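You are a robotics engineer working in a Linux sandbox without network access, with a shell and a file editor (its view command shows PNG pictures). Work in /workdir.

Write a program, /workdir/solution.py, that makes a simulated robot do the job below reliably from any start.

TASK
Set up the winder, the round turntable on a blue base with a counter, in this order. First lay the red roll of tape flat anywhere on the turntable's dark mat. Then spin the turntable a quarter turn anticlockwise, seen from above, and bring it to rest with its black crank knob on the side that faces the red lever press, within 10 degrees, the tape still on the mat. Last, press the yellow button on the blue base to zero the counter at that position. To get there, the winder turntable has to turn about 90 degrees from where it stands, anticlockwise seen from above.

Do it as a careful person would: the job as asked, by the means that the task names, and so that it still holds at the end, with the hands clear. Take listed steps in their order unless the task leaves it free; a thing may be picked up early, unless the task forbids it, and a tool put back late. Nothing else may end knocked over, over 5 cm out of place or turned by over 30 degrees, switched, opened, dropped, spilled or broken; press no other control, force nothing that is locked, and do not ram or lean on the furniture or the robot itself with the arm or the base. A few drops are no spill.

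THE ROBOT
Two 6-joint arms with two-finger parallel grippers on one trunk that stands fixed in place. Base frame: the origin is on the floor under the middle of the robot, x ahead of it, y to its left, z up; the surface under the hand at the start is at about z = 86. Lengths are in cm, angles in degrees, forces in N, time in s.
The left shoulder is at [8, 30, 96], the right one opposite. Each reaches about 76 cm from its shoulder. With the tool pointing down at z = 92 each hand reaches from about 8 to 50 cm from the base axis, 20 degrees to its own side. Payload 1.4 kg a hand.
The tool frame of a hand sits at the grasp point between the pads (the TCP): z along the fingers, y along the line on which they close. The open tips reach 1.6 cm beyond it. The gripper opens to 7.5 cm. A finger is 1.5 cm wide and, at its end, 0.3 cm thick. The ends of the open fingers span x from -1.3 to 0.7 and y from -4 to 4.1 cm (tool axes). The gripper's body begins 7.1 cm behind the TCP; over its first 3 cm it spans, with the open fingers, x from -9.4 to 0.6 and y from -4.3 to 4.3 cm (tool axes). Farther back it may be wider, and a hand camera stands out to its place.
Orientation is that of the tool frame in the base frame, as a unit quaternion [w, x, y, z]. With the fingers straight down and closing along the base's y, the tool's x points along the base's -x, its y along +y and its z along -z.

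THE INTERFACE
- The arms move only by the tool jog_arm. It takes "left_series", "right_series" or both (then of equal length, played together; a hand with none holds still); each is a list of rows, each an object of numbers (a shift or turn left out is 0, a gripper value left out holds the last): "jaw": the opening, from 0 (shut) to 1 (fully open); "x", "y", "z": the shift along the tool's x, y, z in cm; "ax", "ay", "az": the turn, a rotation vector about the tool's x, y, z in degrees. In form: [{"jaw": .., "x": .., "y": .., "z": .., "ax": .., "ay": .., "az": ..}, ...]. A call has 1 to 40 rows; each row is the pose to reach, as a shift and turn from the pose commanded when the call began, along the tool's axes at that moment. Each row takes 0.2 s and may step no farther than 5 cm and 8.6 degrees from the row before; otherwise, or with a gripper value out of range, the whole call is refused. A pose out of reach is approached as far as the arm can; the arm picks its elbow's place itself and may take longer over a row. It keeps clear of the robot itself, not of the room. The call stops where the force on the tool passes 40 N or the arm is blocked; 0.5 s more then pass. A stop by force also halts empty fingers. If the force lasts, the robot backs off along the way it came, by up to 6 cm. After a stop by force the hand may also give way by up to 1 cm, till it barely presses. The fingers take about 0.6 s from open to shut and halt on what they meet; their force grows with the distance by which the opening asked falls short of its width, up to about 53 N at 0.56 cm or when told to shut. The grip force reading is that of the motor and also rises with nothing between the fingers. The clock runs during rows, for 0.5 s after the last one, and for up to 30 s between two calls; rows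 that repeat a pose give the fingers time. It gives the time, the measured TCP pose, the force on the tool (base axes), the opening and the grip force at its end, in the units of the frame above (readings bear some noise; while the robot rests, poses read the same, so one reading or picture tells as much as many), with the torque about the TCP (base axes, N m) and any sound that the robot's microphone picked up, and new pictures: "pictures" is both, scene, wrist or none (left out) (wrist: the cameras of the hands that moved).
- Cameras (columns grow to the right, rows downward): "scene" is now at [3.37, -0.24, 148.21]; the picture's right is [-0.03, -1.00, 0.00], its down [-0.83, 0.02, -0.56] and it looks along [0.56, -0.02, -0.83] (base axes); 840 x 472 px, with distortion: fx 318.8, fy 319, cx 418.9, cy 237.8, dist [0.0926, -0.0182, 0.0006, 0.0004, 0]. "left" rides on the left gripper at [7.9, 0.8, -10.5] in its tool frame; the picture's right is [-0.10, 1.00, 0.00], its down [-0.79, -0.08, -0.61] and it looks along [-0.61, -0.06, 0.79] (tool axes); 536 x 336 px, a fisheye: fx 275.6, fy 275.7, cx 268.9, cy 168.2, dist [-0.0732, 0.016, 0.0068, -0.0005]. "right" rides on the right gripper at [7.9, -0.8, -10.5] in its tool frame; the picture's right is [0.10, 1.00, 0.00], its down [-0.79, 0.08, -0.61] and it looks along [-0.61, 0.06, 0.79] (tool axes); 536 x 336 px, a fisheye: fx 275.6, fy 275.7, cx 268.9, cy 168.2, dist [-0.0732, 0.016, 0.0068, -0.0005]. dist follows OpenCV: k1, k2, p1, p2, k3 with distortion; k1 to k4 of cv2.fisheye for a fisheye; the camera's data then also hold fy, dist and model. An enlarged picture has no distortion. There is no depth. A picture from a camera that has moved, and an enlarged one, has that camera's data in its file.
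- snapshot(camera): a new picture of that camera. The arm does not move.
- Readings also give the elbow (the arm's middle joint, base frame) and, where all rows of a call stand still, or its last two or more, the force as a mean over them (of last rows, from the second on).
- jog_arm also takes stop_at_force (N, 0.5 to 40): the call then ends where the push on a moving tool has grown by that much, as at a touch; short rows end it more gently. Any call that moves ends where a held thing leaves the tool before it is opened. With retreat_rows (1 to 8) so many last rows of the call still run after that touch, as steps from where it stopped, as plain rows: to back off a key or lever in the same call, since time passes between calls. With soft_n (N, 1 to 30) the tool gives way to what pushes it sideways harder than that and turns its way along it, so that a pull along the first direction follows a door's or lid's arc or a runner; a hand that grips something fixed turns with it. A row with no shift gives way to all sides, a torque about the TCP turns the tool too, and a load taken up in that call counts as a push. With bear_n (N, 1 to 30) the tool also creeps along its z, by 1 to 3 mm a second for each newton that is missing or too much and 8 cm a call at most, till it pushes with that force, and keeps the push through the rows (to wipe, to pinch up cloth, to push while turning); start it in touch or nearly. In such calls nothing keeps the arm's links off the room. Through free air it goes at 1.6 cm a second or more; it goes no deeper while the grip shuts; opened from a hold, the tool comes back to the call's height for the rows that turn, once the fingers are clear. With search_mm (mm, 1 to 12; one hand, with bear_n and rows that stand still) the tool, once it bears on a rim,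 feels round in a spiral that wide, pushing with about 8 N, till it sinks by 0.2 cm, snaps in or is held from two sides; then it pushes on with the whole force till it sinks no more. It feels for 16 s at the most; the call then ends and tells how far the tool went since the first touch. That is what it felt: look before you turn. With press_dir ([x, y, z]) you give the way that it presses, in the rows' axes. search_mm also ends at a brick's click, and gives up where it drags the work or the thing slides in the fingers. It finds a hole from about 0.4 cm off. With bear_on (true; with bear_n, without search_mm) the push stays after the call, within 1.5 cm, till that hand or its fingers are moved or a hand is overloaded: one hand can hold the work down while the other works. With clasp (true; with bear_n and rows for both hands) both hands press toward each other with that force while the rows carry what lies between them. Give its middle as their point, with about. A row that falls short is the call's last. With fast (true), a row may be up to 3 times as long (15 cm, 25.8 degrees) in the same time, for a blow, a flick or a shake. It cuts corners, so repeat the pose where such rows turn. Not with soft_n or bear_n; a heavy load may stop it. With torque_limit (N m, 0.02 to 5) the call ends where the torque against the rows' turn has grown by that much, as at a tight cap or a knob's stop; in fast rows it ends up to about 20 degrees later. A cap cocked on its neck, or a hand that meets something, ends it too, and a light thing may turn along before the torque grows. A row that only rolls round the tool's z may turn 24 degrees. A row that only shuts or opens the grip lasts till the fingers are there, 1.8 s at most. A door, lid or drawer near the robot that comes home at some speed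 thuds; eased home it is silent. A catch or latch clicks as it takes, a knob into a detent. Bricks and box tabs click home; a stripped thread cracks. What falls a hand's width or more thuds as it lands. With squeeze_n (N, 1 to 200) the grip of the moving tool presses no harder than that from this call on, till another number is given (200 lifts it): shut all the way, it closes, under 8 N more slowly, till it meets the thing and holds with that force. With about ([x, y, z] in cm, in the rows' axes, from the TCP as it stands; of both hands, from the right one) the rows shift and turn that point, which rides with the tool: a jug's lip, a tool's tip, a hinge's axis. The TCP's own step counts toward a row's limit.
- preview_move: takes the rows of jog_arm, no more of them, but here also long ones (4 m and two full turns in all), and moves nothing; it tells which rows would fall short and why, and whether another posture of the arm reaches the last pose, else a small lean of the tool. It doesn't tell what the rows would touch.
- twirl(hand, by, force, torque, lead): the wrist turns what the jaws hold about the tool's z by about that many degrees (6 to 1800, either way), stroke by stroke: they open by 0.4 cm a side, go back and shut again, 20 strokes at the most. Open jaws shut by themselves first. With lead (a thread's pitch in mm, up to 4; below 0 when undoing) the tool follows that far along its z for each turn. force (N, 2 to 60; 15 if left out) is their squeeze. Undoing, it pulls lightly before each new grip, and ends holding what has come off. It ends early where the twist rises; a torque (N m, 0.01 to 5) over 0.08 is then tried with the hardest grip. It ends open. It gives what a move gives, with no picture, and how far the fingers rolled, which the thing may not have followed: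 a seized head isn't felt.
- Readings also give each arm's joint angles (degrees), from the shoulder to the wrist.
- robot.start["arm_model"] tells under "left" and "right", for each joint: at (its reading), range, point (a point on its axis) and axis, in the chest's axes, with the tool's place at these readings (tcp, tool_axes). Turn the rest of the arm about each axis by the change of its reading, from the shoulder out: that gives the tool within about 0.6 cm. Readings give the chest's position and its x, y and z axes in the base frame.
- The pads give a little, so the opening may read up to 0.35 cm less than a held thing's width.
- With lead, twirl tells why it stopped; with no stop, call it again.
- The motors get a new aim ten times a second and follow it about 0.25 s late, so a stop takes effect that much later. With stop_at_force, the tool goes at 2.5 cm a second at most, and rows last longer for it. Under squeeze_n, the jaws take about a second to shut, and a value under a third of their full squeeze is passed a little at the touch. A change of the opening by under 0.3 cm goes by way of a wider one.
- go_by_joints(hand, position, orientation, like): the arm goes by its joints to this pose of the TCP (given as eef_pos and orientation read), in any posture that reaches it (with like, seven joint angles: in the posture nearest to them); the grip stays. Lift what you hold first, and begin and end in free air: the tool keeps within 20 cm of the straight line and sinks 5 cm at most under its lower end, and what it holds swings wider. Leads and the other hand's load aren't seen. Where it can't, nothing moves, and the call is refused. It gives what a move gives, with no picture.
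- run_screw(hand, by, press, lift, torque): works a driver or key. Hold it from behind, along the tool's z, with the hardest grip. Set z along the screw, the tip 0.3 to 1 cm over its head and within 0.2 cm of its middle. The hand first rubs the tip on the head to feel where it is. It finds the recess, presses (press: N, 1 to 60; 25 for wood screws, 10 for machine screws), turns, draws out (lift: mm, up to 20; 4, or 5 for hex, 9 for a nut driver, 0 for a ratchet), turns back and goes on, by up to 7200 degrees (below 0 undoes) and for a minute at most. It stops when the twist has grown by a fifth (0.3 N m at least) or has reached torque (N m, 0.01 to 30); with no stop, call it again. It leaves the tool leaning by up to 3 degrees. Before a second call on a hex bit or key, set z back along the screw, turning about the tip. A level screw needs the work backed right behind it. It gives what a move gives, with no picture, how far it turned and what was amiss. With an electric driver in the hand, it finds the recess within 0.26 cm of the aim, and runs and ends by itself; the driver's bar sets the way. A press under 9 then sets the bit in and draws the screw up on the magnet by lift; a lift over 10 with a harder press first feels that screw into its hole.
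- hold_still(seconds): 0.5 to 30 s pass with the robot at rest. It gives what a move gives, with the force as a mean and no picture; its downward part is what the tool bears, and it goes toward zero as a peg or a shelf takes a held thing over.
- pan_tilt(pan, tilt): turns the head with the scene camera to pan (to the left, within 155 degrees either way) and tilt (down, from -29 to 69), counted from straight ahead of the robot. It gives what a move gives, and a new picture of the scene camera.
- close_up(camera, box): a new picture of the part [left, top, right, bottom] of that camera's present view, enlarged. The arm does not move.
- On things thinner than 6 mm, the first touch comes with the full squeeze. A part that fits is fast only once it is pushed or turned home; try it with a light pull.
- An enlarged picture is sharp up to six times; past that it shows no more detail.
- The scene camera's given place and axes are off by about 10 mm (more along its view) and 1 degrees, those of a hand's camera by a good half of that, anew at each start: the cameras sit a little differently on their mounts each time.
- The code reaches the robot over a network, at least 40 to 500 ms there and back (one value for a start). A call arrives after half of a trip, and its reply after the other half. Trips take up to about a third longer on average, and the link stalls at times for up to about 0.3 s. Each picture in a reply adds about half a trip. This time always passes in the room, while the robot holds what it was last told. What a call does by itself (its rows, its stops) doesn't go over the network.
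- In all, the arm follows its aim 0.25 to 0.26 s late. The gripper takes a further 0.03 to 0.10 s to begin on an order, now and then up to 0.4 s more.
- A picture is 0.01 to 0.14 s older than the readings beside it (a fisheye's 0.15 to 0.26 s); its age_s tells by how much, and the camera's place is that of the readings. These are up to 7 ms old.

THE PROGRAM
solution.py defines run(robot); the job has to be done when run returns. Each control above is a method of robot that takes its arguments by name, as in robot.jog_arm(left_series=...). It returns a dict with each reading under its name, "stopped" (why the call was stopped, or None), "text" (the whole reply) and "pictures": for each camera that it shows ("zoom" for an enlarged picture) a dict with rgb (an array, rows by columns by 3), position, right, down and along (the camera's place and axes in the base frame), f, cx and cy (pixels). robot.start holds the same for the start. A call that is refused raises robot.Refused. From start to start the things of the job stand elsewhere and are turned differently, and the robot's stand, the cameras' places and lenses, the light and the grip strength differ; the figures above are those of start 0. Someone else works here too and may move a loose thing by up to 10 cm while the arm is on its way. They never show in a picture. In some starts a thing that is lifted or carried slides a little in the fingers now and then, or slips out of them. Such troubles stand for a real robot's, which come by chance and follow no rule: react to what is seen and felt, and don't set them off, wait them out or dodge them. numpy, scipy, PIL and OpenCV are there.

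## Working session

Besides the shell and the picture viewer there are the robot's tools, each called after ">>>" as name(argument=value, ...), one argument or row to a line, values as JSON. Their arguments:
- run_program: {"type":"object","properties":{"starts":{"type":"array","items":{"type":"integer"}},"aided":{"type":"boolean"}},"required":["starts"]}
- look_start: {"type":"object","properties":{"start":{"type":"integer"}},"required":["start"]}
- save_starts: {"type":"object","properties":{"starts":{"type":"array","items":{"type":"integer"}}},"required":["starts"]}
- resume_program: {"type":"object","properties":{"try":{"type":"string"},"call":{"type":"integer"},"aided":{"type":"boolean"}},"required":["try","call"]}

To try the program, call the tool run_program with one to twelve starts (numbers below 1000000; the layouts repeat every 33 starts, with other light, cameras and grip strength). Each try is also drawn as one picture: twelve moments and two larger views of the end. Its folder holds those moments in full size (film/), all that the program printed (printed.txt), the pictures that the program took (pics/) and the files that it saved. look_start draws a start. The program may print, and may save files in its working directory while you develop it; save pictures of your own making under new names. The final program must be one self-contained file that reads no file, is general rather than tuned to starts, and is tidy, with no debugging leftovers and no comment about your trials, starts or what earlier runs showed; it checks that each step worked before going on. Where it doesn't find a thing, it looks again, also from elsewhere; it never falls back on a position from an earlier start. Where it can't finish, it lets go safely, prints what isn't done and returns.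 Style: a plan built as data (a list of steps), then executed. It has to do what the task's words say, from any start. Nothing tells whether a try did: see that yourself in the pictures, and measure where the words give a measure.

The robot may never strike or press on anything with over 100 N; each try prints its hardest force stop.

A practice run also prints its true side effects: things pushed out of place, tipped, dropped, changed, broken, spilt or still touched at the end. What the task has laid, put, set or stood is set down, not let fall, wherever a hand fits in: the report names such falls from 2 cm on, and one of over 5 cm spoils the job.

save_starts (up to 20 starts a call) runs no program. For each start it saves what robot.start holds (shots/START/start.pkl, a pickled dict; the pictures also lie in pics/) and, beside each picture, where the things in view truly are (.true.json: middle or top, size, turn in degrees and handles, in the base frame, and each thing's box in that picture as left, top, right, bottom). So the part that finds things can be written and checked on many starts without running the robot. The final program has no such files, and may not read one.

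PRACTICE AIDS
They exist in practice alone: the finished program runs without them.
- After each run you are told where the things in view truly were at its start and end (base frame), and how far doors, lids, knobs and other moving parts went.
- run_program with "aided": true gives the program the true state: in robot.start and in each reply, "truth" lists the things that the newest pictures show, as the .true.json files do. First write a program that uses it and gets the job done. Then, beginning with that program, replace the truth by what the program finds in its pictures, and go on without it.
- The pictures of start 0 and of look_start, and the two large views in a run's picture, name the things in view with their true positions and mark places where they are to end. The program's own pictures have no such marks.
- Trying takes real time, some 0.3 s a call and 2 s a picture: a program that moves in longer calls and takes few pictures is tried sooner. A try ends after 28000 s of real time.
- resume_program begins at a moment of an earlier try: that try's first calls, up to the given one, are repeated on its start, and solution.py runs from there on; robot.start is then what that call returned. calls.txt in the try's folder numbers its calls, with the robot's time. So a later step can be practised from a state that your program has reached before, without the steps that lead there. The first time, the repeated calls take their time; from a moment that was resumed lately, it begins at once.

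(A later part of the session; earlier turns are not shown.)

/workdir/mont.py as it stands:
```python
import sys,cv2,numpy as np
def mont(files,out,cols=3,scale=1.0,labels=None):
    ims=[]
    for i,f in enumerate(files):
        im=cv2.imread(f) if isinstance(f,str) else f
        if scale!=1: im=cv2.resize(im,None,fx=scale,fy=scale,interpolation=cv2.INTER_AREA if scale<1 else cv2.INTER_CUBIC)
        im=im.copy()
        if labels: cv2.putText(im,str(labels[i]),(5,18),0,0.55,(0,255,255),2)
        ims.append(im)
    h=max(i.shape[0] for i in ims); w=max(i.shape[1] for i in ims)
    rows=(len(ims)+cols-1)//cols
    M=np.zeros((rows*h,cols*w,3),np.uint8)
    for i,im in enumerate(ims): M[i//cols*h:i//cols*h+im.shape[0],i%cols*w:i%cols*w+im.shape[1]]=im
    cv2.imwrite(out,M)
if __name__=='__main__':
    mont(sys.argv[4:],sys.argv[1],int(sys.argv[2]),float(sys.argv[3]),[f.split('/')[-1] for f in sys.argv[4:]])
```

```bash
cd /workdir && wc -l main.py devtail.py && sed -n 1,420p main.py
```

```text
  801 main.py
   63 devtail.py
  864 total
"""Set up the winder: lay the red tape on the mat, turn the table a quarter turn, zero the counter.

The scene camera finds the things and checks each step. The hand's camera measures the fingers
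against the thing just before they touch it, because the arm's readings are not exact enough.
Lengths are in cm, angles in degrees, and poses are 4 x 4 matrices.
"""
from collections import Counter, namedtuple
from itertools import product

import cv2
import numpy as np
from numpy.linalg import inv, norm
from scipy.ndimage import map_coordinates
from scipy.spatial.transform import Rotation

# The winder, in its own frame: origin in the middle of the mat, z up, the counter towards -x.
BENCH_Z = 86.0
MAT_HEIGHT = 5.3
MAT_RADIUS = 11.0
RIM_RADIUS, RIM_TRACK, RIM_Z = 14.3, 12.8, -0.2
SPINDLE_RADIUS, SPINDLE_TOP = 1.1, 7.7
KNOB_ORBIT, KNOB_RADIUS, KNOB_TOP = 13.2, 0.82, 4.55
BUTTON = np.array([-16.1, -3.5, -1.25])
COUNTER_CORNERS, COUNTER_TOP = [(-18.5, -6.2), (-9.0, 6.2)], -1.7
QUARTER_TURN = 90.0
TURN_TOLERANCE = 4.0

TAPE_RADIUS, TAPE_CORE, TAPE_HEIGHT = 3.1, 2.02, 1.9
FLAT = np.cos(np.radians(10))

# The arm, and points of the hand in the tool frame.
ARM_BASE = {"left": np.array([6.0, 30.0, 96.0]), "right": np.array([6.0, -30.0, 96.0])}
SHOULDER_OFFSET, ARM_LENGTH, WRIST_LINK = 2.0, 51.6, 7.4
WRIST = np.array([-4.4, 0.0, -16.6])
TIP = np.array([0.6, 0.0, 1.58])
FULL_OPENING, SQUEEZE, CAMERA_RADIUS = 7.5, 25, 1.8
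ROW_KEYS, ROW_SECONDS, MAX_ROWS = ("x", "y", "z", "ax", "ay", "az"), 0.2, 40

# The hand leans forward to reach, and may point a little to one side of the arm.
LEANS, SWINGS = range(46, 71, 2), (0, -10, 10, -20, 20)
# Between places the fingertips stay this far from the spindle, and this high over the mat.
KEEP_OFF, CARRY_HEIGHT = 21.0, 2.5
# The arm is soft, so aiming this far below the rim presses on it with a few newtons.
RIM_PRESS = 2.0
UP = np.array([0.0, 0.0, 1.0])


class Setback(Exception):
    """A step did not go as planned and has to be tried again."""


# ---------------------------------------------------------------- geometry

def turn(vector):
    return Rotation.from_rotvec(vector, degrees=True).as_matrix()


def turn_vector(matrix):
    return Rotation.from_matrix(matrix[:3, :3]).as_rotvec(degrees=True)


def frame(position=(0, 0, 0), axes=np.eye(3)):
    pose = np.eye(4)
    pose[:3, :3], pose[:3, 3] = axes, position
    return pose


def offset(six):
    """The pose given by a shift and a rotation vector."""
    return frame(six[:3], turn(six[3:6]))


def carry(pose, points):
    return np.asarray(points, float) @ pose[:3, :3].T + pose[:3, 3]


def polar(radius, angle, z=0.0):
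    return np.array([radius * np.cos(np.radians(angle)), radius * np.sin(np.radians(angle)), z])


def bearing(vector):
    return np.degrees(np.arctan2(vector[1], vector[0]))


def wrap(angle):
    return (angle + 180.0) % 360.0 - 180.0


def ring(radius, z, count=48):
    return np.array([polar(radius, angle, z) for angle in np.arange(count) * 360.0 / count])


def tool_pose(place, heading, lean, point=TIP):
    """The pose that puts a point of the hand at a place, the fingers leaning from down towards heading."""
    axes = turn(heading * UP) @ turn([0.0, 180.0 - lean, 0.0])
    return frame(place - axes @ point, axes)


def drawn_back(pose, back, up):
    return frame(polar(-back, bearing(pose[:3, 2]), up)) @ pose


def between(start, end, share):
    move = inv(start) @ end
    return start @ offset(share * np.r_[move[:3, 3], turn_vector(move)])


def level_distance(one, other):
    return norm(one[:2] - other[:2])


# ---------------------------------------------------------------- pictures

# An outline that shows in one colour channel, higher inside than outside by at least `contrast`.
# Solid shapes are given by points whose hull is seen, the others by the line itself.
Shape = namedtuple("Shape", "points channel contrast solid")

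MAT = Shape(np.r_[ring(MAT_RADIUS, 0.0, 72), ring(MAT_RADIUS, RIM_Z, 72)], "dark", 8, True)
BUTTON_CAP = Shape(np.r_[ring(0.8, 0.0), ring(0.92, -0.12), ring(0.92, -0.5)] + BUTTON, "yellow", 15, True)
KNOB = Shape(np.r_[ring(KNOB_RADIUS, 1.05), ring(KNOB_RADIUS, KNOB_TOP - 0.3), ring(0.55, KNOB_TOP)]
             + [KNOB_ORBIT, 0, 0], "dark", 4, True)
TAPE_ROLL = Shape(np.r_[ring(TAPE_RADIUS, TAPE_HEIGHT / 2), ring(TAPE_RADIUS, -TAPE_HEIGHT / 2)], "red", 12, True)
TAPE_HOLE = Shape(ring(TAPE_CORE, TAPE_HEIGHT / 2), "not red", 10, True)
FINGER_EDGE = np.array([(-2.55, 0, -1.15), (-1.97, 0, -0.18), (-1.53, 0, 0.45), (-0.48, 0, 1.56), (0.5, 0, 1.57),
                        (0.6, 0.3, 1.55), (0.6, 0.46, 0.63), (0.6, 0.76, -1.05), (0.6, 1.32, -2.46),
                        (0.6, 1.81, -3.62)])


class View:
    """A picture with its camera. `seen` always means the pose of a thing in the camera's frame."""

    def __init__(self, picture):
        axes = Rotation.from_matrix(np.c_[picture["right"], picture["down"], picture["along"]]).as_matrix()
        self.pose = frame(picture["position"], axes)
        self.focal = np.array([picture["f"], picture.get("fy", picture["f"])])
        self.centre = np.array([picture["cx"], picture["cy"]])
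        self.fisheye = picture.get("model") == "fisheye"
        self.distortion = np.array(picture.get("dist", np.zeros(5)), float)
        r, g, b = np.moveaxis(cv2.GaussianBlur(picture["rgb"].astype(np.float32), (0, 0), 0.7), 2, 0)
        red = r - (g + b) / 2
        self.channels = {"dark": -(r + g + b) / 5, "yellow": np.minimum(r, g) - b, "red": red, "not red": -red}
        self.red_mask = (r > 1.6 * np.maximum(g, b)) & (red > 25)

    def project(self, points):
        k = self.distortion
        if self.fisheye:
            off_axis = np.hypot(points[:, 0], points[:, 1]) + 1e-9
            angle = np.arctan2(off_axis, points[:, 2])
            flat = points[:, :2] * (angle * np.polyval([*k[::-1], 1], angle ** 2) / off_axis)[:, None]
        else:
            x, y = np.clip(points[:, :2] / np.maximum(points[:, 2:], 1e-3), -1.8, 1.8).T
            q = x * x + y * y
            gain = np.polyval([k[4], k[1], k[0], 1], q)
            flat = np.c_[x * gain + 2 * k[2] * x * y + k[3] * (q + 2 * x * x),
                         y * gain + 2 * k[3] * x * y + k[2] * (q + 2 * y * y)]
        return flat * self.focal + self.centre

    def rays(self, pixels):
        undistort = cv2.fisheye.undistortPoints if self.fisheye else cv2.undistortPoints
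        flat = undistort(((pixels - self.centre) / self.focal)[:, None], np.eye(3), self.distortion)[:, 0]
        rays = np.c_[flat, np.ones(len(flat))]
        return rays / norm(rays, axis=1, keepdims=True)

    def sample(self, channel, pixels):
        return map_coordinates(self.channels[channel], [pixels[..., 1], pixels[..., 0]], order=1, cval=np.nan)

    def outline(self, seen, shape):
        """Evenly spaced points on a shape's outline, with their pixels and outward normals."""
        points = shape.points
        pixels = self.project(carry(seen, points))
        if shape.solid:
            hull = cv2.convexHull(pixels.astype(np.float32), returnPoints=False).ravel()
            points, pixels = points[np.r_[hull, hull[0]]], pixels[np.r_[hull, hull[0]]]
        length = np.r_[0, np.cumsum(norm(np.diff(pixels, axis=0), axis=1))]
        marks = np.linspace(0, length[-1], int(np.clip(length[-1] / 3, 16, 120)) + 1)
        points = np.stack([np.interp(marks, length, column) for column in points.T], axis=1)
        along = np.diff(self.project(carry(seen, points)), axis=0)
        points = (points[1:] + points[:-1]) / 2
        normals = np.c_[along[:, 1], -along[:, 0]] / (norm(along, axis=1, keepdims=True) + 1e-9)
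        return points, self.project(carry(seen, points)), normals

    def match(self, seen, shape, shifts=np.zeros((1, 2))):
        """How well the outline lies on an edge (-1 to 1), for each shift of it in the picture."""
        _, pixels, normals = self.outline(seen, shape)
        inside, outside = (self.sample(shape.channel, pixels + shifts[:, None] + side * normals) for side in (-2.5, 2.5))
        return np.clip(np.nan_to_num(inside - outside) / (2 * shape.contrast), -1, 1).mean(axis=1)

    def best_shift(self, seen, shapes, reach):
        """The score of the best shift in the picture, and the sideways move in space that gives it."""
        shifts = np.array(list(product(np.arange(-reach, reach + 1, 3.0), repeat=2)))
        scores = sum(self.match(seen, shape, shifts) for shape in shapes)
        middle = carry(seen, np.concatenate([shape.points for shape in shapes]).mean(axis=0, keepdims=True))
        ray = self.rays(self.project(middle) + shifts[scores.argmax()])[0]
        return scores.max(), ray * norm(middle) - middle[0]

    def edges(self, seen, shape, reach):
        """The edge nearest to each point of the outline, within `reach` pixels."""
        points, pixels, normals = self.outline(seen, shape)
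        steps = np.arange(-reach - 1.5, reach + 1.6, 0.5)
        profile = self.sample(shape.channel, pixels[:, None] + normals[:, None] * steps[:, None])
        drop, steps = np.nan_to_num(profile[:, :-4] - profile[:, 4:]), steps[2:-2]
        peak = 1 + (drop * (1 - 0.4 * (steps / reach) ** 2))[:, 1:-1].argmax(axis=1)
        before, at, after = (drop[np.arange(len(peak)), peak + k] for k in (-1, 0, 1))
        distance = steps[peak] + np.clip(0.25 * (before - after) / np.minimum(before - 2 * at + after, -1e-6), -0.5, 0.5)
        found = (at > shape.contrast) & ~np.isnan(profile).any(axis=1)
        return points, pixels + normals * distance[:, None], normals, found

    def fit(self, model, shapes, prior, spread, guess=None, reaches=(10, 6, 4, 3, 2)):
        """Adjust the numbers that `model` turns into a seen pose until the outlines lie on edges.

        Gives the numbers and, for each shape, the share of its outline that was confirmed.
        """
        def misses(numbers, points, edges, normals):
            return ((self.project(carry(model(numbers), points)) - edges) * normals).sum(axis=1)

        numbers = np.array(prior if guess is None else guess, float)
        trust = 1 / np.square(spread)
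        for reach in reaches:
            parts = [self.edges(model(numbers), shape, reach) for shape in shapes]
            *data, found = (np.concatenate(column) for column in zip(*parts))
            for _ in range(3):
                miss = misses(numbers, *data)
                slopes = np.stack([(misses(numbers + step, *data) - miss) / 1e-3
                                   for step in 1e-3 * np.eye(len(numbers))], axis=1)
                weighted = slopes.T * found / (1 + (3 * miss / reach) ** 2) / (reach / 2) ** 2
                numbers = numbers - np.linalg.solve(weighted @ slopes + np.diag(trust),
                                                    weighted @ miss + trust * (numbers - prior))
        return numbers, [np.mean(found & (abs(misses(numbers, *data)) < 1.5)) for *data, found in parts]

    def red_patches(self):
        """Where the tape's middle would be, in the camera's frame, if a red patch were the tape."""
        mask = cv2.morphologyEx(self.red_mask.astype(np.uint8), cv2.MORPH_CLOSE, np.ones((3, 3), np.uint8))
        places = []
        for contour in cv2.findContours(mask, cv2.RETR_EXTERNAL, cv2.CHAIN_APPROX_NONE)[0]:
            if cv2.contourArea(contour) < 40:
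                continue
            # Only the thick part counts, so that a red wire beside the roll does not widen it.
            patch = cv2.drawContours(np.zeros_like(mask), [cv2.approxPolyDP(contour, 0.5, True)], 0, 1, cv2.FILLED)
            width = int(cv2.distanceTransform(patch, cv2.DIST_L2, 3).max() / 2) | 1
            patch = cv2.morphologyEx(patch, cv2.MORPH_OPEN, np.ones((width, width), np.uint8))
            rays = self.rays(cv2.convexHull(cv2.findNonZero(patch))[:, 0].astype(float))
            gaps = norm(rays[:, None] - rays, axis=2)
            middle = rays[list(np.unravel_index(gaps.argmax(), gaps.shape))].sum(axis=0)
            places.append(middle / norm(middle) * 2.06 * TAPE_RADIUS / gaps.max())
        return places

    def knob_angle(self, seen):
        """The knob's bearing from the spindle in the winder's frame, or None if it is hidden."""
        def model(numbers):
            return seen @ frame(axes=turn(numbers[0] * UP))

        def darkness(angle):
            barrel = carry(model([angle]), [(KNOB_ORBIT, 0, z) for z in np.linspace(1.2, KNOB_TOP - 0.5, 6)])
            return np.nan_to_num(self.sample("dark", self.project(barrel)), nan=-150).mean()

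        angles = np.arange(0, 360, 2.0)
        best = max(angles, key=lambda angle: self.match(model([angle]), KNOB)[0] + darkness(angle) / 50)
        (angle,), (share,) = self.fit(model, [KNOB], [best], [3.0], reaches=(5, 3, 2))
        return angle if share > 0.4 else None


# ---------------------------------------------------------------- the head

Tape = namedtuple("Tape", "place axis")


class Head:
    """The scene camera. Its mount error is learnt from the winder, which stands level on the bench."""

    GAZES = [(0, 48), (25, 42), (-25, 42), (0, 62)]

    def __init__(self, robot):
        self.robot = robot
        self.correction = np.eye(4)

    def views(self):
        """Pictures of the bench, from one gaze after another."""
        for pan, tilt in self.GAZES:
            yield View(self.robot.pan_tilt(pan=pan, tilt=tilt)["pictures"]["scene"])

    def seen(self, view, pose):
        return inv(view.pose @ self.correction) @ pose

    def enlarge(self, view, place, radius):
        pixels = view.project(carry(self.seen(view, frame(place)), np.r_[ring(radius, -4), ring(radius, 4)]))
        height, width = view.red_mask.shape
        box = np.clip(np.r_[pixels.min(axis=0), pixels.max(axis=0)], 0, [width, height] * 2)
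        if min(box[2:] - box[:2]) < 20:
            return view
        return View(self.robot.close_up(camera="scene", box=[int(side) for side in box])["pictures"]["zoom"])

    def dark_disc(self, view):
        """The place at the mat's height that looks most like a dark disc inside a light ring."""
        places = np.array(list(product(np.arange(35, 105.0), np.arange(-60, 60.0), [BENCH_Z + MAT_HEIGHT])))
        inner, outer = (view.sample("dark", view.project(carry(self.seen(view, np.eye(4)), (
            places[:, None] + ring(radius, 0, 24)).reshape(-1, 3)))) for radius in (9.3, 12.7))
        votes = np.clip(np.nan_to_num(np.log((outer - 5) / (inner - 5))) / 0.4, -1, 1)
        return places[votes.reshape(len(places), -1).mean(axis=1).argmax()]

    def measure_winder(self, view):
        """The winder's pose, the knob's angle and the enlarged picture that shows them, or None."""
        place = self.dark_disc(view)
        zoom = self.enlarge(view, place, 19.0)

        def winder(numbers):
            return frame([*numbers[6:8], place[2]], turn(numbers[8] * UP))

        def model(numbers):
            return inv(zoom.pose @ offset(numbers)) @ winder(numbers)

        spread = [1.0] * 3 + [1.0] * 3 + [10.0, 10.0, 30.0]
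        prior = np.r_[np.zeros(6), place[:2], 0.0]
        guess = np.r_[self.correction[:3, 3], turn_vector(self.correction), prior[6:]]
        guess, _ = zoom.fit(model, [MAT], prior, spread, guess, reaches=(20, 14, 8, 4))
        yaws = np.arange(-180, 180, 1.5)
        caps = np.array([carry(model(np.r_[guess[:8], yaw]), BUTTON) for yaw in yaws])
        yellow = np.nan_to_num(zoom.sample("yellow", zoom.project(caps)))
        prior[8] = guess[8] = yaws[np.convolve(yellow, np.ones(5), "same").argmax()]
        numbers, shares = zoom.fit(model, [MAT, BUTTON_CAP], prior, spread, guess)
        knob = zoom.knob_angle(model(numbers)) if min(shares) > 0.45 else None
        if knob is None:
            return None
        self.correction = offset(numbers)
        return winder(numbers), knob, zoom

    def find_tape(self, view, winder):
        """The red roll wherever it lies, stands or leans, or None."""
        camera = view.pose @ self.correction
        best_share, best = 0.7, None
        for patch in view.red_patches():
            ray = camera[:3, :3] @ patch / norm(patch)
            for axis in [UP] + [polar(1, angle) for angle in range(0, 180, 30)]:
                rest = TAPE_HEIGHT / 2 if axis is UP else TAPE_RADIUS
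                place = camera[:3, 3] + ray * (winder[2, 3] + rest - camera[2, 3]) / ray[2]
                if norm((place - winder[:3, 3])[:2]) > RIM_RADIUS:
                    place = camera[:3, 3] + ray * (BENCH_Z + rest - camera[2, 3]) / ray[2]
                if not 0.7 < norm(place - camera[:3, 3]) / norm(patch) < 1.25 or norm(place[:2]) > 95:
                    continue
                axes = turn(90 * np.cross(UP, axis if axis @ ray < 0 else -axis))

                def model(numbers):
                    return inv(camera) @ frame(place) @ offset(numbers) @ frame(axes=axes)

                numbers, shares = view.fit(model, [TAPE_ROLL, TAPE_HOLE], np.zeros(6), [3, 3, 1, 8, 8, 8],
                                           reaches=(6, 4, 2))
                if np.mean(shares) > best_share:
                    pose = camera @ model(numbers)
                    best_share, best = np.mean(shares), Tape(pose[:3, 3], pose[:3, 2])
                if axis is UP and np.mean(shares) > 0.85:
                    break
        return best


# ---------------------------------------------------------------- the hands

class Hand:
    """One arm. Poses are where the hand truly is; `error` says how that differs from the readings."""

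    def __init__(self, robot, side):
        self.robot, self.side, self.base = robot, side, ARM_BASE[side]
        self.sign = 1 if side == "left" else -1
        self.error = np.zeros(6)
        self.sounds = []
        self.note(robot.start)
        self.aim = self.reading
        self.stated_mount = inv(self.reading) @ View(robot.start["pictures"][side]).pose
        self.mount = None
        self.taken_from = None

    def note(self, reply):
        w, *xyz = reply[self.side + "_orientation"]
        self.reading = frame(reply[self.side + "_eef_pos"], Rotation.from_quat([*xyz, w]).as_matrix())
        self.opening = reply[self.side + "_width"]
        self.sounds.append(str(reply.get("heard")))

    def true(self, reading, error):
        return frame(error[:3]) @ reading @ frame(WRIST, turn(error[3:6])) @ frame(-WRIST)

    def as_read(self, pose):
        return frame(-self.error[:3]) @ pose @ frame(WRIST, turn(-self.error[3:])) @ frame(-WRIST)

    @property
    def pose(self):
        return self.true(self.reading, self.error)

    @property
    def tip(self):
        return carry(self.pose, TIP)

    @property
    def holding(self):
        return self.taken_from is not None

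    def heading_to(self, place):
        return bearing(place - self.base)

    def reaches(self, pose, margin=0.6):
        reading = self.as_read(pose)
        wrist = carry(reading, WRIST) - self.base
        outward = polar(1, bearing(wrist))
        link = outward * (reading[:3, 2] @ outward) + UP * reading[2, 2]
        return norm(wrist - WRIST_LINK * link / norm(link) - SHOULDER_OFFSET * outward) < ARM_LENGTH - margin

    # -- moving

    def jog(self, rows, **options):
        reply = self.robot.jog_arm(**{self.side + "_series": rows}, **options)
        self.note(reply)
        if reply["stopped"]:
            self.aim = self.reading
        if self.holding and self.opening < 1.6 * TAPE_RADIUS:
            self.taken_from = None
            raise Setback("the tape slipped out of the fingers")
        if reply["stopped"]:
            raise Setback(f"the {self.side} arm was stopped: {reply['stopped']}")

    def follow(self, path, speed=15.0):
        """Aim at the poses in turn, in straight lines, with a gentle start and end."""
        aims = [self.aim] + [self.as_read(pose) for pose in path]
        legs = [inv(start) @ end for start, end in zip(aims, aims[1:])]
```

```bash
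cd /workdir && sed -n 420,900p main.py
```

```text
        legs = [inv(start) @ end for start, end in zip(aims, aims[1:])]
        clock = np.cumsum([0] + [max(norm(leg[:3, 3]) / speed, norm(turn_vector(leg)) / 25, 1e-6) for leg in legs])
        count = int(np.ceil(1.25 * clock[-1] / ROW_SECONDS)) + 1
        even = np.r_[1:count + 1, count] / count
        ticks = clock[-1] * (even - 0.25 * np.sin(2 * np.pi * even) / (2 * np.pi))
        marks = np.minimum(np.interp(ticks, clock, range(len(aims))), len(legs) - 1e-9)
        steps = [between(aims[int(mark)], aims[int(mark) + 1], mark % 1) for mark in marks]
        for first in range(0, len(steps), MAX_ROWS):
            moves = [inv(self.aim) @ step for step in steps[first:first + MAX_ROWS]]
            self.aim = self.aim @ moves[-1]
            self.jog([dict(zip(ROW_KEYS, map(float, np.r_[move[:3, 3], turn_vector(move)]))) for move in moves])

    def go(self, *path, speed=15.0):
        """Follow a path through free air and make sure that the hand got to its end."""
        self.follow(path, speed)
        miss = norm(self.pose[:3, 3] - path[-1][:3, 3])
        if miss > 3.0:
            self.aim = self.reading
            raise Setback(f"the {self.side} hand stays {miss:.1f} cm short of its goal")

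    def lower(self, pose):
        """Come down on a pose slowly. The last bit makes up for the joints' lag, which is steady by then."""
        near = drawn_back(pose, 0.3, 1.2)
        self.go(near, speed=4.0)
        lag = np.clip(near[:3, 3] - self.pose[:3, 3], [-0.6, -0.6, -1.3], 0.6)
        self.go(frame(lag) @ pose, speed=2.0)

    def press(self, pose, depth):
        """Aim below a surface. The soft wrist would skid forward on it, so the aim also draws back."""
        self.follow([drawn_back(pose, 0.2 * depth, -depth)], speed=2.5)

    def rise(self, height):
        """Lift the fingertips to a height, drawing back no more than the arm's reach demands."""
        up = height - self.tip[2] + 0.8
        if up > 1.0:
            poses = [drawn_back(self.pose, back, up) for back in np.arange(0, 12, 0.25)]
            self.go(next((pose for pose in poses if self.reaches(pose, 0.5)), poses[-1]), speed=5.0)

    def grip(self, opening):
        self.taken_from = None
        self.jog([{"jaw": opening / FULL_OPENING}] * 3, squeeze_n=SQUEEZE)

    def parked(self, swing=15):
        return tool_pose(self.base + polar(21, self.sign * swing, 6.0), self.sign * swing, 25)

    # -- seeing

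    def look(self):
        view = View(self.robot.snapshot(camera=self.side)["pictures"][self.side])
        self.reading = view.pose @ inv(self.stated_mount)
        return view

    def calibrate(self):
        """Find how the camera sits on the hand from the outline of the fingers."""
        view = self.look()
        edge = FINGER_EDGE + [0, self.opening / 2, 0]
        fingers = [Shape(edge, "dark", 10, False), Shape(edge[::-1] * [1, -1, 1], "dark", 10, False)]
        seen = inv(self.stated_mount)
        _, shift = view.best_shift(seen, fingers, 36)
        numbers, shares = view.fit(lambda six: offset(six) @ seen, fingers, np.zeros(6), [0.4] * 6,
                                   np.r_[shift, 0, 0, 0], reaches=(8, 5, 3, 2))
        if min(shares) > 0.6:
            self.mount = inv(offset(numbers) @ seen)

    def seen(self, pose, error):
        return inv(self.true(self.reading, error) @ self.mount) @ pose

    def sight_winder(self, winder):
        """Correct the hand's pose by a picture of the winder."""
        view, shapes = self.look(), [MAT, BUTTON_CAP]
        camera = (self.pose @ self.mount)[:3, :3]
        for sizes in ([0], [0, -1, 1]):
            guesses = []
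            for nearer, pitch, roll in product(sizes, repeat=3):
                guess = self.error + np.r_[2.0 * nearer * camera[:, 2], 0.0, 3.0 * pitch, 4.0 * roll]
                score, shift = view.best_shift(self.seen(winder, guess), shapes, 48)
                guesses.append((score, guess - np.r_[camera @ shift, 0, 0, 0]))
            guesses.sort(key=lambda guess: -guess[0])
            fits = [view.fit(lambda six: self.seen(winder, six), shapes, self.error, [2.0] * 3 + [3.0] * 3, guess)
                    for _, guess in guesses[:5]]
            error, shares = max(fits, key=lambda fit: sum(fit[1]))
            if min(shares) > 0.55:
                self.error = error
                return
        raise Setback(f"the {self.side} camera does not show the winder clearly")

    def sight_tape(self, place):
        """The middle of the tape that lies flat near a place."""
        view, camera = self.look(), self.pose @ self.mount
        patches = [carry(camera, patch) for patch in view.red_patches()]
        fits = [view.fit(lambda six: inv(camera) @ offset(six), [TAPE_ROLL, TAPE_HOLE], np.r_[patch, 0, 0, 0], [3] * 6)
                for patch in patches if norm(patch - place) < 15 and abs(patch[2] - place[2]) < 4]
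        numbers, shares = max(fits, key=lambda fit: sum(fit[1]), default=(None, [0, 0]))
        if min(shares) < 0.5:
            raise Setback(f"the {self.side} camera does not show the tape lying where it was")
        return numbers[:3]

    def sight_held_tape(self):
        """The middle of the held tape in the tool frame."""
        patches = [carry(self.mount, patch) for patch in self.look().red_patches()]
        middle = min(patches, key=norm, default=None)
        if middle is None or norm(middle) > 4.0:
            raise Setback("the tape does not show between the fingers")
        return middle * [1, 0, 1]

    # -- room

    def clearance(self, pose, opening, winder, knob):
        """The least gap from the camera to anything, and from the fingers to what stands higher than their tips."""
        fingers = [(0.6, side * (opening / 2 + share * np.interp(z, [-5.5, -1, 1.6], [2.5, 0.8, 0.3])), z)
                   for z in np.arange(1.6, -8.5, -1) for share in np.linspace(0, 1, 4) for side in (-1, 1)]
        body = list(product([0.6], np.linspace(-4.3, 4.3, 9), [-7.1, -8.5, -10]))
        stalk = np.linspace([-1.5, 0, -12.5], self.stated_mount[:3, 3], 9)
        points = carry(inv(winder) @ pose, np.r_[fingers, body, stalk])
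        flat, heights = points[:, :2], points[:, 2]
        tops = np.array([KNOB_TOP, SPINDLE_TOP, RIM_Z, COUNTER_TOP, -MAT_HEIGHT])
        beside = np.array([norm(flat - polar(KNOB_ORBIT, knob)[:2], axis=1) - KNOB_RADIUS,
                           norm(flat, axis=1) - SPINDLE_RADIUS, norm(flat, axis=1) - RIM_RADIUS,
                           norm(flat - np.clip(flat, *COUNTER_CORNERS), axis=1), np.zeros(len(flat))])
        gaps = np.hypot(np.maximum(beside, 0), np.maximum(heights - tops[:, None], 0))
        return min(gaps[:, -1].min() - CAMERA_RADIUS, gaps[tops > heights[0] + 0.4].min(initial=np.inf))


# ---------------------------------------------------------------- the job

Stance = namedtuple("Stance", "cost poses")


class Job:
    """What is known about the bench, and the steps that work on it."""

    def __init__(self, robot):
        self.robot = robot
        self.head = Head(robot)
        self.hands = [Hand(robot, side) for side in ("left", "right")]
        self.hand = None
        self.winder = self.knob = self.goal = self.tape = None
        self.zeroed = False

    @property
    def pivot(self):
        return self.winder[:3, 3]

    # -- getting ready and looking

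    def get_ready(self):
        for hand in self.hands:
            if hand.mount is None:
                hand.calibrate()
            hand.rise(BENCH_Z + 7)
            hand.go(hand.parked())
            if hand.mount is None:
                hand.calibrate()

    def inspect(self):
        """Measure the knob and the tape in the winder's frame; look elsewhere and move the arms if one is hidden."""
        self.knob = self.tape = None
        for swing in (None, 50):
            for hand in self.hands if swing else []:
                hand.go(hand.parked(swing))
            for view in self.head.views():
                views = [view]
                if self.knob is None:
                    measured = self.head.measure_winder(view)
                    if measured is None:
                        continue
                    winder, self.knob, zoom = measured
                    views.insert(0, zoom)
                if self.winder is None:
                    self.winder, self.goal = winder, self.knob + QUARTER_TURN
                    self.hand = min(self.hands, key=lambda hand: norm(self.pivot - hand.base))
                tape = next(filter(None, (self.head.find_tape(view, winder) for view in views)), None)
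                if tape:
                    self.tape = Tape(carry(inv(winder), tape.place), tape.axis @ winder[:3, :3])
                    return

    def face_winder(self):
        """Hold the working hand in front of the winder and measure from there where it truly is."""
        hand = self.hand
        for side_step in (0, -15 * hand.sign, 15 * hand.sign):
            heading = hand.heading_to(self.pivot) + side_step
            self.travel(hand, tool_pose(self.pivot + polar(-23, heading, 9.5), heading - side_step / 2, 53))
            try:
                return hand.sight_winder(self.winder)
            except Setback as trouble:
                failure = trouble
        raise failure

    # -- checks

    def is_ready(self):
        return self.knob is not None and all(hand.mount is not None for hand in self.hands)

    def tape_is_on_mat(self):
        return (self.tape is not None and abs(self.tape.axis[2]) > FLAT and self.tape.place[2] > 0
                and norm(self.tape.place[:2]) < MAT_RADIUS - TAPE_RADIUS + 0.3)

    def knob_faces_press(self):
        return self.knob is not None and abs(wrap(self.goal - self.knob)) < TURN_TOLERANCE

    def counter_is_zeroed(self):
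        return self.zeroed

    # -- moving about the winder

    def travel(self, hand, pose):
        """Go to a pose; the hand leaves and enters the winder's surroundings only along its heading."""
        path = []
        for share in np.linspace(0, 1, 7):
            via = between(hand.true(hand.aim, hand.error), pose, share)
            while level_distance(carry(via, TIP), self.pivot) < KEEP_OFF:
                via = drawn_back(via, 0.5, 0)
            path.append(via)
        hand.go(*path, pose)

    def withdraw(self):
        """Bring the hands clear; a tape that is still held is first set down where it came from."""
        for hand in self.hands:
            if hand.holding:
                hand.rise(self.pivot[2] + CARRY_HEIGHT)
                self.set_down(hand, hand.taken_from)
            if level_distance(hand.tip, hand.base) > 26 or hand.tip[2] < BENCH_Z + 10:
                hand.rise(self.pivot[2] + CARRY_HEIGHT)
                self.travel(hand, hand.parked())

    def stance(self, hand, places, opening, point=TIP, knob_turn=0.0, leans=LEANS):
        """The best way to hold a point of the hand at places, one after another; None if there is none."""
        stances = []
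        for swing in SWINGS:
            heading = hand.heading_to(np.mean(places, axis=0)) + swing
            for lean in leans:
                poses = [tool_pose(place, heading, lean, point) for place in places]
                if all(hand.reaches(pose) for pose in poses):
                    gap = min(hand.clearance(drawn_back(pose, back, up), opening, self.winder, self.knob + turned)
                              for pose, turned in zip(poses, np.linspace(0, knob_turn, len(poses)))
                              for back, up in ((0, 0), (3, 3), (9, 3)))
                    if gap > 1.0:
                        stances.append(Stance(lean + abs(swing) / 5 - 4 * min(gap, 2.0), poses))
                    break
        return min(stances, key=lambda stance: stance.cost, default=None)

    # -- the tape

    def grasp(self, hand, middle):
        """The pose with the open fingers on both sides of the lying tape, or None if out of reach."""
        stance = self.stance(hand, [middle + (0.2 - TAPE_HEIGHT / 2) * UP], FULL_OPENING)
        return stance and stance.poses[0]

    def pick_up(self, hand, middle):
        """Close in on the tape, looking again at each stop in case it has been moved, and lift it."""
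        hand.grip(FULL_OPENING)
        settled = 0
        for _ in range(6):
            pose = self.grasp(hand, middle)
            if pose is None:
                raise Setback(f"the {hand.side} hand cannot get at the tape")
            if settled == 2:
                break
            if settled:
                hand.go(drawn_back(pose, 2.5, 3.2), speed=6.0)
            else:
                self.travel(hand, drawn_back(pose, 5.0, 6.0))
            previous, middle = middle, hand.sight_tape(middle)
            settled = settled + 1 if norm(middle - previous) < (3.0, 1.5)[settled] else 0
        else:
            raise Setback("the tape does not stay in one place")
        hand.lower(pose)
        hand.grip(0.0)
        if not 1.8 * TAPE_RADIUS < hand.opening < 2.15 * TAPE_RADIUS:
            hand.grip(FULL_OPENING)
            raise Setback("the fingers did not close across the tape")
        hand.taken_from = pose
        hand.rise(self.pivot[2] + CARRY_HEIGHT)

    def set_down(self, hand, pose):
        self.travel(hand, drawn_back(pose, 1.5, 3.5))
        hand.lower(pose)
        hand.press(pose, 1.3)
        hand.grip(FULL_OPENING)
        hand.rise(hand.tip[2] + 3.0)

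    def spot_on_mat(self, held):
        """The pose that lays the held tape on the mat with the least lean, clear of the knob."""
        nearest = bearing(carry(inv(self.winder), self.hand.base))
        for radius in (7.2, 7.7, 8.5):
            spots = [carry(self.winder, polar(radius, nearest + aside, TAPE_HEIGHT / 2)) for aside in range(-72, 73, 8)]
            stances = [self.stance(self.hand, [spot], FULL_OPENING, held) for spot in spots]
            if any(stances):
                return min(filter(None, stances), key=lambda stance: stance.cost).poses[0]
        raise Setback("no spot on the mat is within reach")

    def lay_tape(self):
        if self.tape is None:
            raise Setback("the tape is nowhere to be seen")
        hand = self.hand
        self.face_winder()
        self.pick_up(hand, carry(self.winder, self.tape.place))
        self.travel(hand, drawn_back(self.spot_on_mat(hand.sight_held_tape()), 14.0, 4.0))
        self.set_down(hand, self.spot_on_mat(hand.sight_held_tape()))

    # -- the turntable

    def stroke(self, angle):
        """Poses that draw the fingertips along the rim through an angle, or through a part of it."""
        nearest = bearing(carry(inv(self.winder), self.hand.base))
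        for part in (angle, angle / 2, angle / 4):
            stances = [self.stance(self.hand, carry(self.winder, [
                polar(RIM_TRACK, nearest + aside + share * part, RIM_Z) for share in np.linspace(-0.5, 0.5, 7)]),
                0.0, knob_turn=part) for aside in (0, -8, 8, -16, 16, -30, 30)]
            if any(stances):
                return min(filter(None, stances), key=lambda stance: stance.cost).poses
        raise Setback("no stretch of the rim is within reach")

    def turn_table(self):
        """Lead the table round with the shut fingertips on its rim, and hold it still before they lift off."""
        hand = self.hand
        hand.grip(0.0)
        self.face_winder()
        poses = self.stroke(wrap(self.goal - self.knob))
        self.travel(hand, drawn_back(poses[0], 1.5, 3.5))
        hand.lower(poses[0])
        hand.press(poses[0], RIM_PRESS)
        hand.follow([drawn_back(pose, 0.2 * RIM_PRESS, -RIM_PRESS) for pose in poses[1:]], speed=4.0)
        hand.rise(hand.tip[2] + 3.0)

    # -- the button

    def press_button(self):
        """Set the shut fingertips on the button and push harder and harder until it clicks."""
        hand = self.hand
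        hand.grip(0.0)
        self.face_winder()
        button = carry(self.winder, BUTTON)
        stance = self.stance(hand, [button + polar(-0.2, hand.heading_to(button))], 0.0, leans=range(40, 56, 2))
        if stance is None:
            raise Setback("the button is out of reach")
        pose, = stance.poses
        self.travel(hand, drawn_back(pose, 1.5, 3.5))
        hand.sight_winder(self.winder)
        hand.sounds.clear()
        hand.lower(pose)
        hand.look()
        for depth in (1.7, 2.4, 3.1, 3.8):
            hand.press(pose, depth)
            hand.look()
            if "click" in " ".join(hand.sounds):
                hand.press(pose, depth + 0.7)
                hand.look()
                self.zeroed = True
                return
        raise Setback("the button did not click")


Step = namedtuple("Step", "aim act check tries")

PLAN = [
    Step("find the winder with the hands ready", Job.get_ready, Job.is_ready, 2),
    Step("lay the tape flat on the mat", Job.lay_tape, Job.tape_is_on_mat, 6),
    Step("turn the knob a quarter turn, to the press", Job.turn_table, Job.knob_faces_press, 6),
    Step("press the yellow button", Job.press_button, Job.counter_is_zeroed, 3),
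]


def run(robot):
    job = Job(robot)
    tries = Counter()
    while True:
        open_steps = [step for step in PLAN if not step.check(job)]
        if not open_steps:
            print("Done.")
            return
        step = open_steps[0]
        if tries[step] == step.tries:
            print("Not done: " + "; ".join(step.aim for step in open_steps) + ".")
            return
        tries[step] += 1
        job.zeroed = False
        for action in (step.act, Job.withdraw, Job.inspect):
            try:
                action(job)
            except (Setback, robot.Refused) as trouble:
                print(f"While trying to {step.aim}: {trouble}.")
```

```bash
cd /workdir && cat devtail.py shot.py; ls; ls runs | tail -20
```

```text
# ---- development logging (not part of the final program)
import pickle as _pickle, sys as _sys, traceback as _tb, time as _time
np.set_printoptions(precision=2, suppress=True, linewidth=170)
_run = run
_NOTES = open('notes.txt', 'w')
def _note(*a): print(*a, file=_NOTES, flush=True)
class _Log:
    def __init__(s, robot):
        s._r = robot; s.start = robot.start; s.Refused = robot.Refused
        if 'left' not in (s.start.get('pictures') or {}) or 'left_eef_pos' not in s.start or s.start['t'] > 0:
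            s.start = dict(robot.hold_still(seconds=0.5)); s.start['pictures'] = {c: robot.snapshot(camera=c)['pictures'][c] for c in ('left', 'right')}
            s.resumed = True
        else: s.resumed = False
        s.log = [('start', {}, s.start)]
    def __getattr__(s, n):
        f = getattr(s._r, n)
        def g(**k):
            r = f(**k); s.log.append((n, k, r))
            if n == 'jog_arm':
                side = 'left' if 'left_series' in k else 'right'; rows = k[side + '_series']
                extra = [l for l in r['text'].split('\n') if not l.startswith(('t:', 'left_', 'right_', 'chest', 'head', 'left joints', 'right joints'))]
                _note('  #%d' % (len(s.log) - 1), r['t'], side[0], len(rows), r[side + '_eef_pos'], 'F', r[side + '_contact_force'], 'w', r[side + '_width'], 'el', r[side + '_joint angles'][3], r['stopped'] or '', *extra)
            else: _note('  #%d' % (len(s.log) - 1), n, *k.values())
            return r
        return g
_FITS = []
def _trace(cls, name, show):
    if not hasattr(cls, name): return
    f = getattr(cls, name)
    def g(self, *a, **k):
        _FITS.clear(); t0 = _time.process_time()
        try: r = f(self, *a, **k)
        except Setback as e: _note(name, 'SETBACK', e, _best(6), _best(8)); raise
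        _note(name, *show(self, a, r), '(%.1fs)' % (_time.process_time() - t0)); return r
    setattr(cls, name, g)
_lean = lambda p: (p[:3, 3], 'head %.1f lean %.1f' % (bearing(p[:3, 2]), np.degrees(np.arccos(-p[2, 2]))))
_fit = View.fit
def _fit2(self, *a, **k):
    r = _fit(self, *a, **k); _FITS.append(r); return r
View.fit = _fit2
def _best(n):
    c = [f for f in _FITS if len(f[0]) == n]
    return np.array(max(c, key=lambda f: sum(f[1]))[1]) if c else None
_r1 = lambda x: None if x is None else round(float(x), 1)
_trace(Hand, 'sight_winder', lambda s, a, r: (s.error, _best(6), *_lean(s.pose)))
_trace(Hand, 'sight_tape', lambda s, a, r: (_best(6), 'tape', r))
_trace(Hand, 'sight_held_tape', lambda s, a, r: (r,))
_trace(Hand, 'sight_button', lambda s, a, r: (r, 'tip', s.tip, [(f[0], np.array(f[1])) for f in _FITS]))
_trace(Hand, 'lower', lambda s, a, r: (*_lean(a[0]), 'miss', s.pose[:3, 3] - a[0][:3, 3], 'tip', s.tip))
_trace(Hand, 'press', lambda s, a, r: ('tip', s.tip, 'aim', carry(s.true(s.aim, s.error), TIP)))
_trace(Job, 'spot_on_mat', lambda s, a, r: (*_lean(r), 'spot', carry(inv(s.winder) @ r, a[0]), 'gap', _r1(s.hand.clearance(r, 7.5, s.winder, s.knob))))
_trace(Job, 'stroke', lambda s, a, r: (_r1(a[0]), *_lean(r[0]), 'from', _r1(bearing(carry(inv(s.winder) @ r[0], TIP))), 'to', _r1(bearing(carry(inv(s.winder) @ r[-1], TIP)))))
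def _insp(s, a, r):
    if _ROBOT.resumed and s.goal is not None: s.goal = 270.0
    return (None if s.winder is None else (s.pivot, _r1(bearing(s.winder[:3, 0]))), 'knob', _r1(s.knob), _best(1), 'tape', *(s.tape or ()), s.tape and _r1(norm(s.tape.place[:2])), _best(6))
_trace(Job, 'inspect', _insp)
def run(robot):
    global _ROBOT
    _ROBOT = rb = _Log(robot)
    try: _run(rb)
    finally: _pickle.dump(rb.log, open('log.pkl', 'wb'))
import pickle,sys,cv2,numpy as np
from mont import mont
# usage: shot.py out cols scale run:call ...
ims=[];lab=[]
for a in sys.argv[4:]:
    run,calls=a.split(':'); log=pickle.load(open(f'runs/{run}/log.pkl','rb'))
    for c in calls.split(','):
        p=list(log[int(c)][2]['pictures'].values())[0]; ims.append(np.ascontiguousarray(p['rgb'][:,:,::-1])); lab.append(run+':'+c)
mont(ims,sys.argv[1],int(sys.argv[2]),float(sys.argv[3]),lab)
__pycache__
devlib.py
devtail.py
geo.py
kin.py
main.py
main_v1.py
mont.py
pics
runs
shot.py
shots
solution.py
start0
t1.py
t2.py
t3.py
t4.py
t5.py
t6.py
t7.py
t8.py
t9.py
tab.py
v
vis.py
003_start0
004_start0
004_start2
004_start7
005_start2
006_start3
007_start3
008_start3
009_start3
010_start2
011_start0
011_start15
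011_start17
011_start21
011_start25
011_start4
011_start5
011_start7
```

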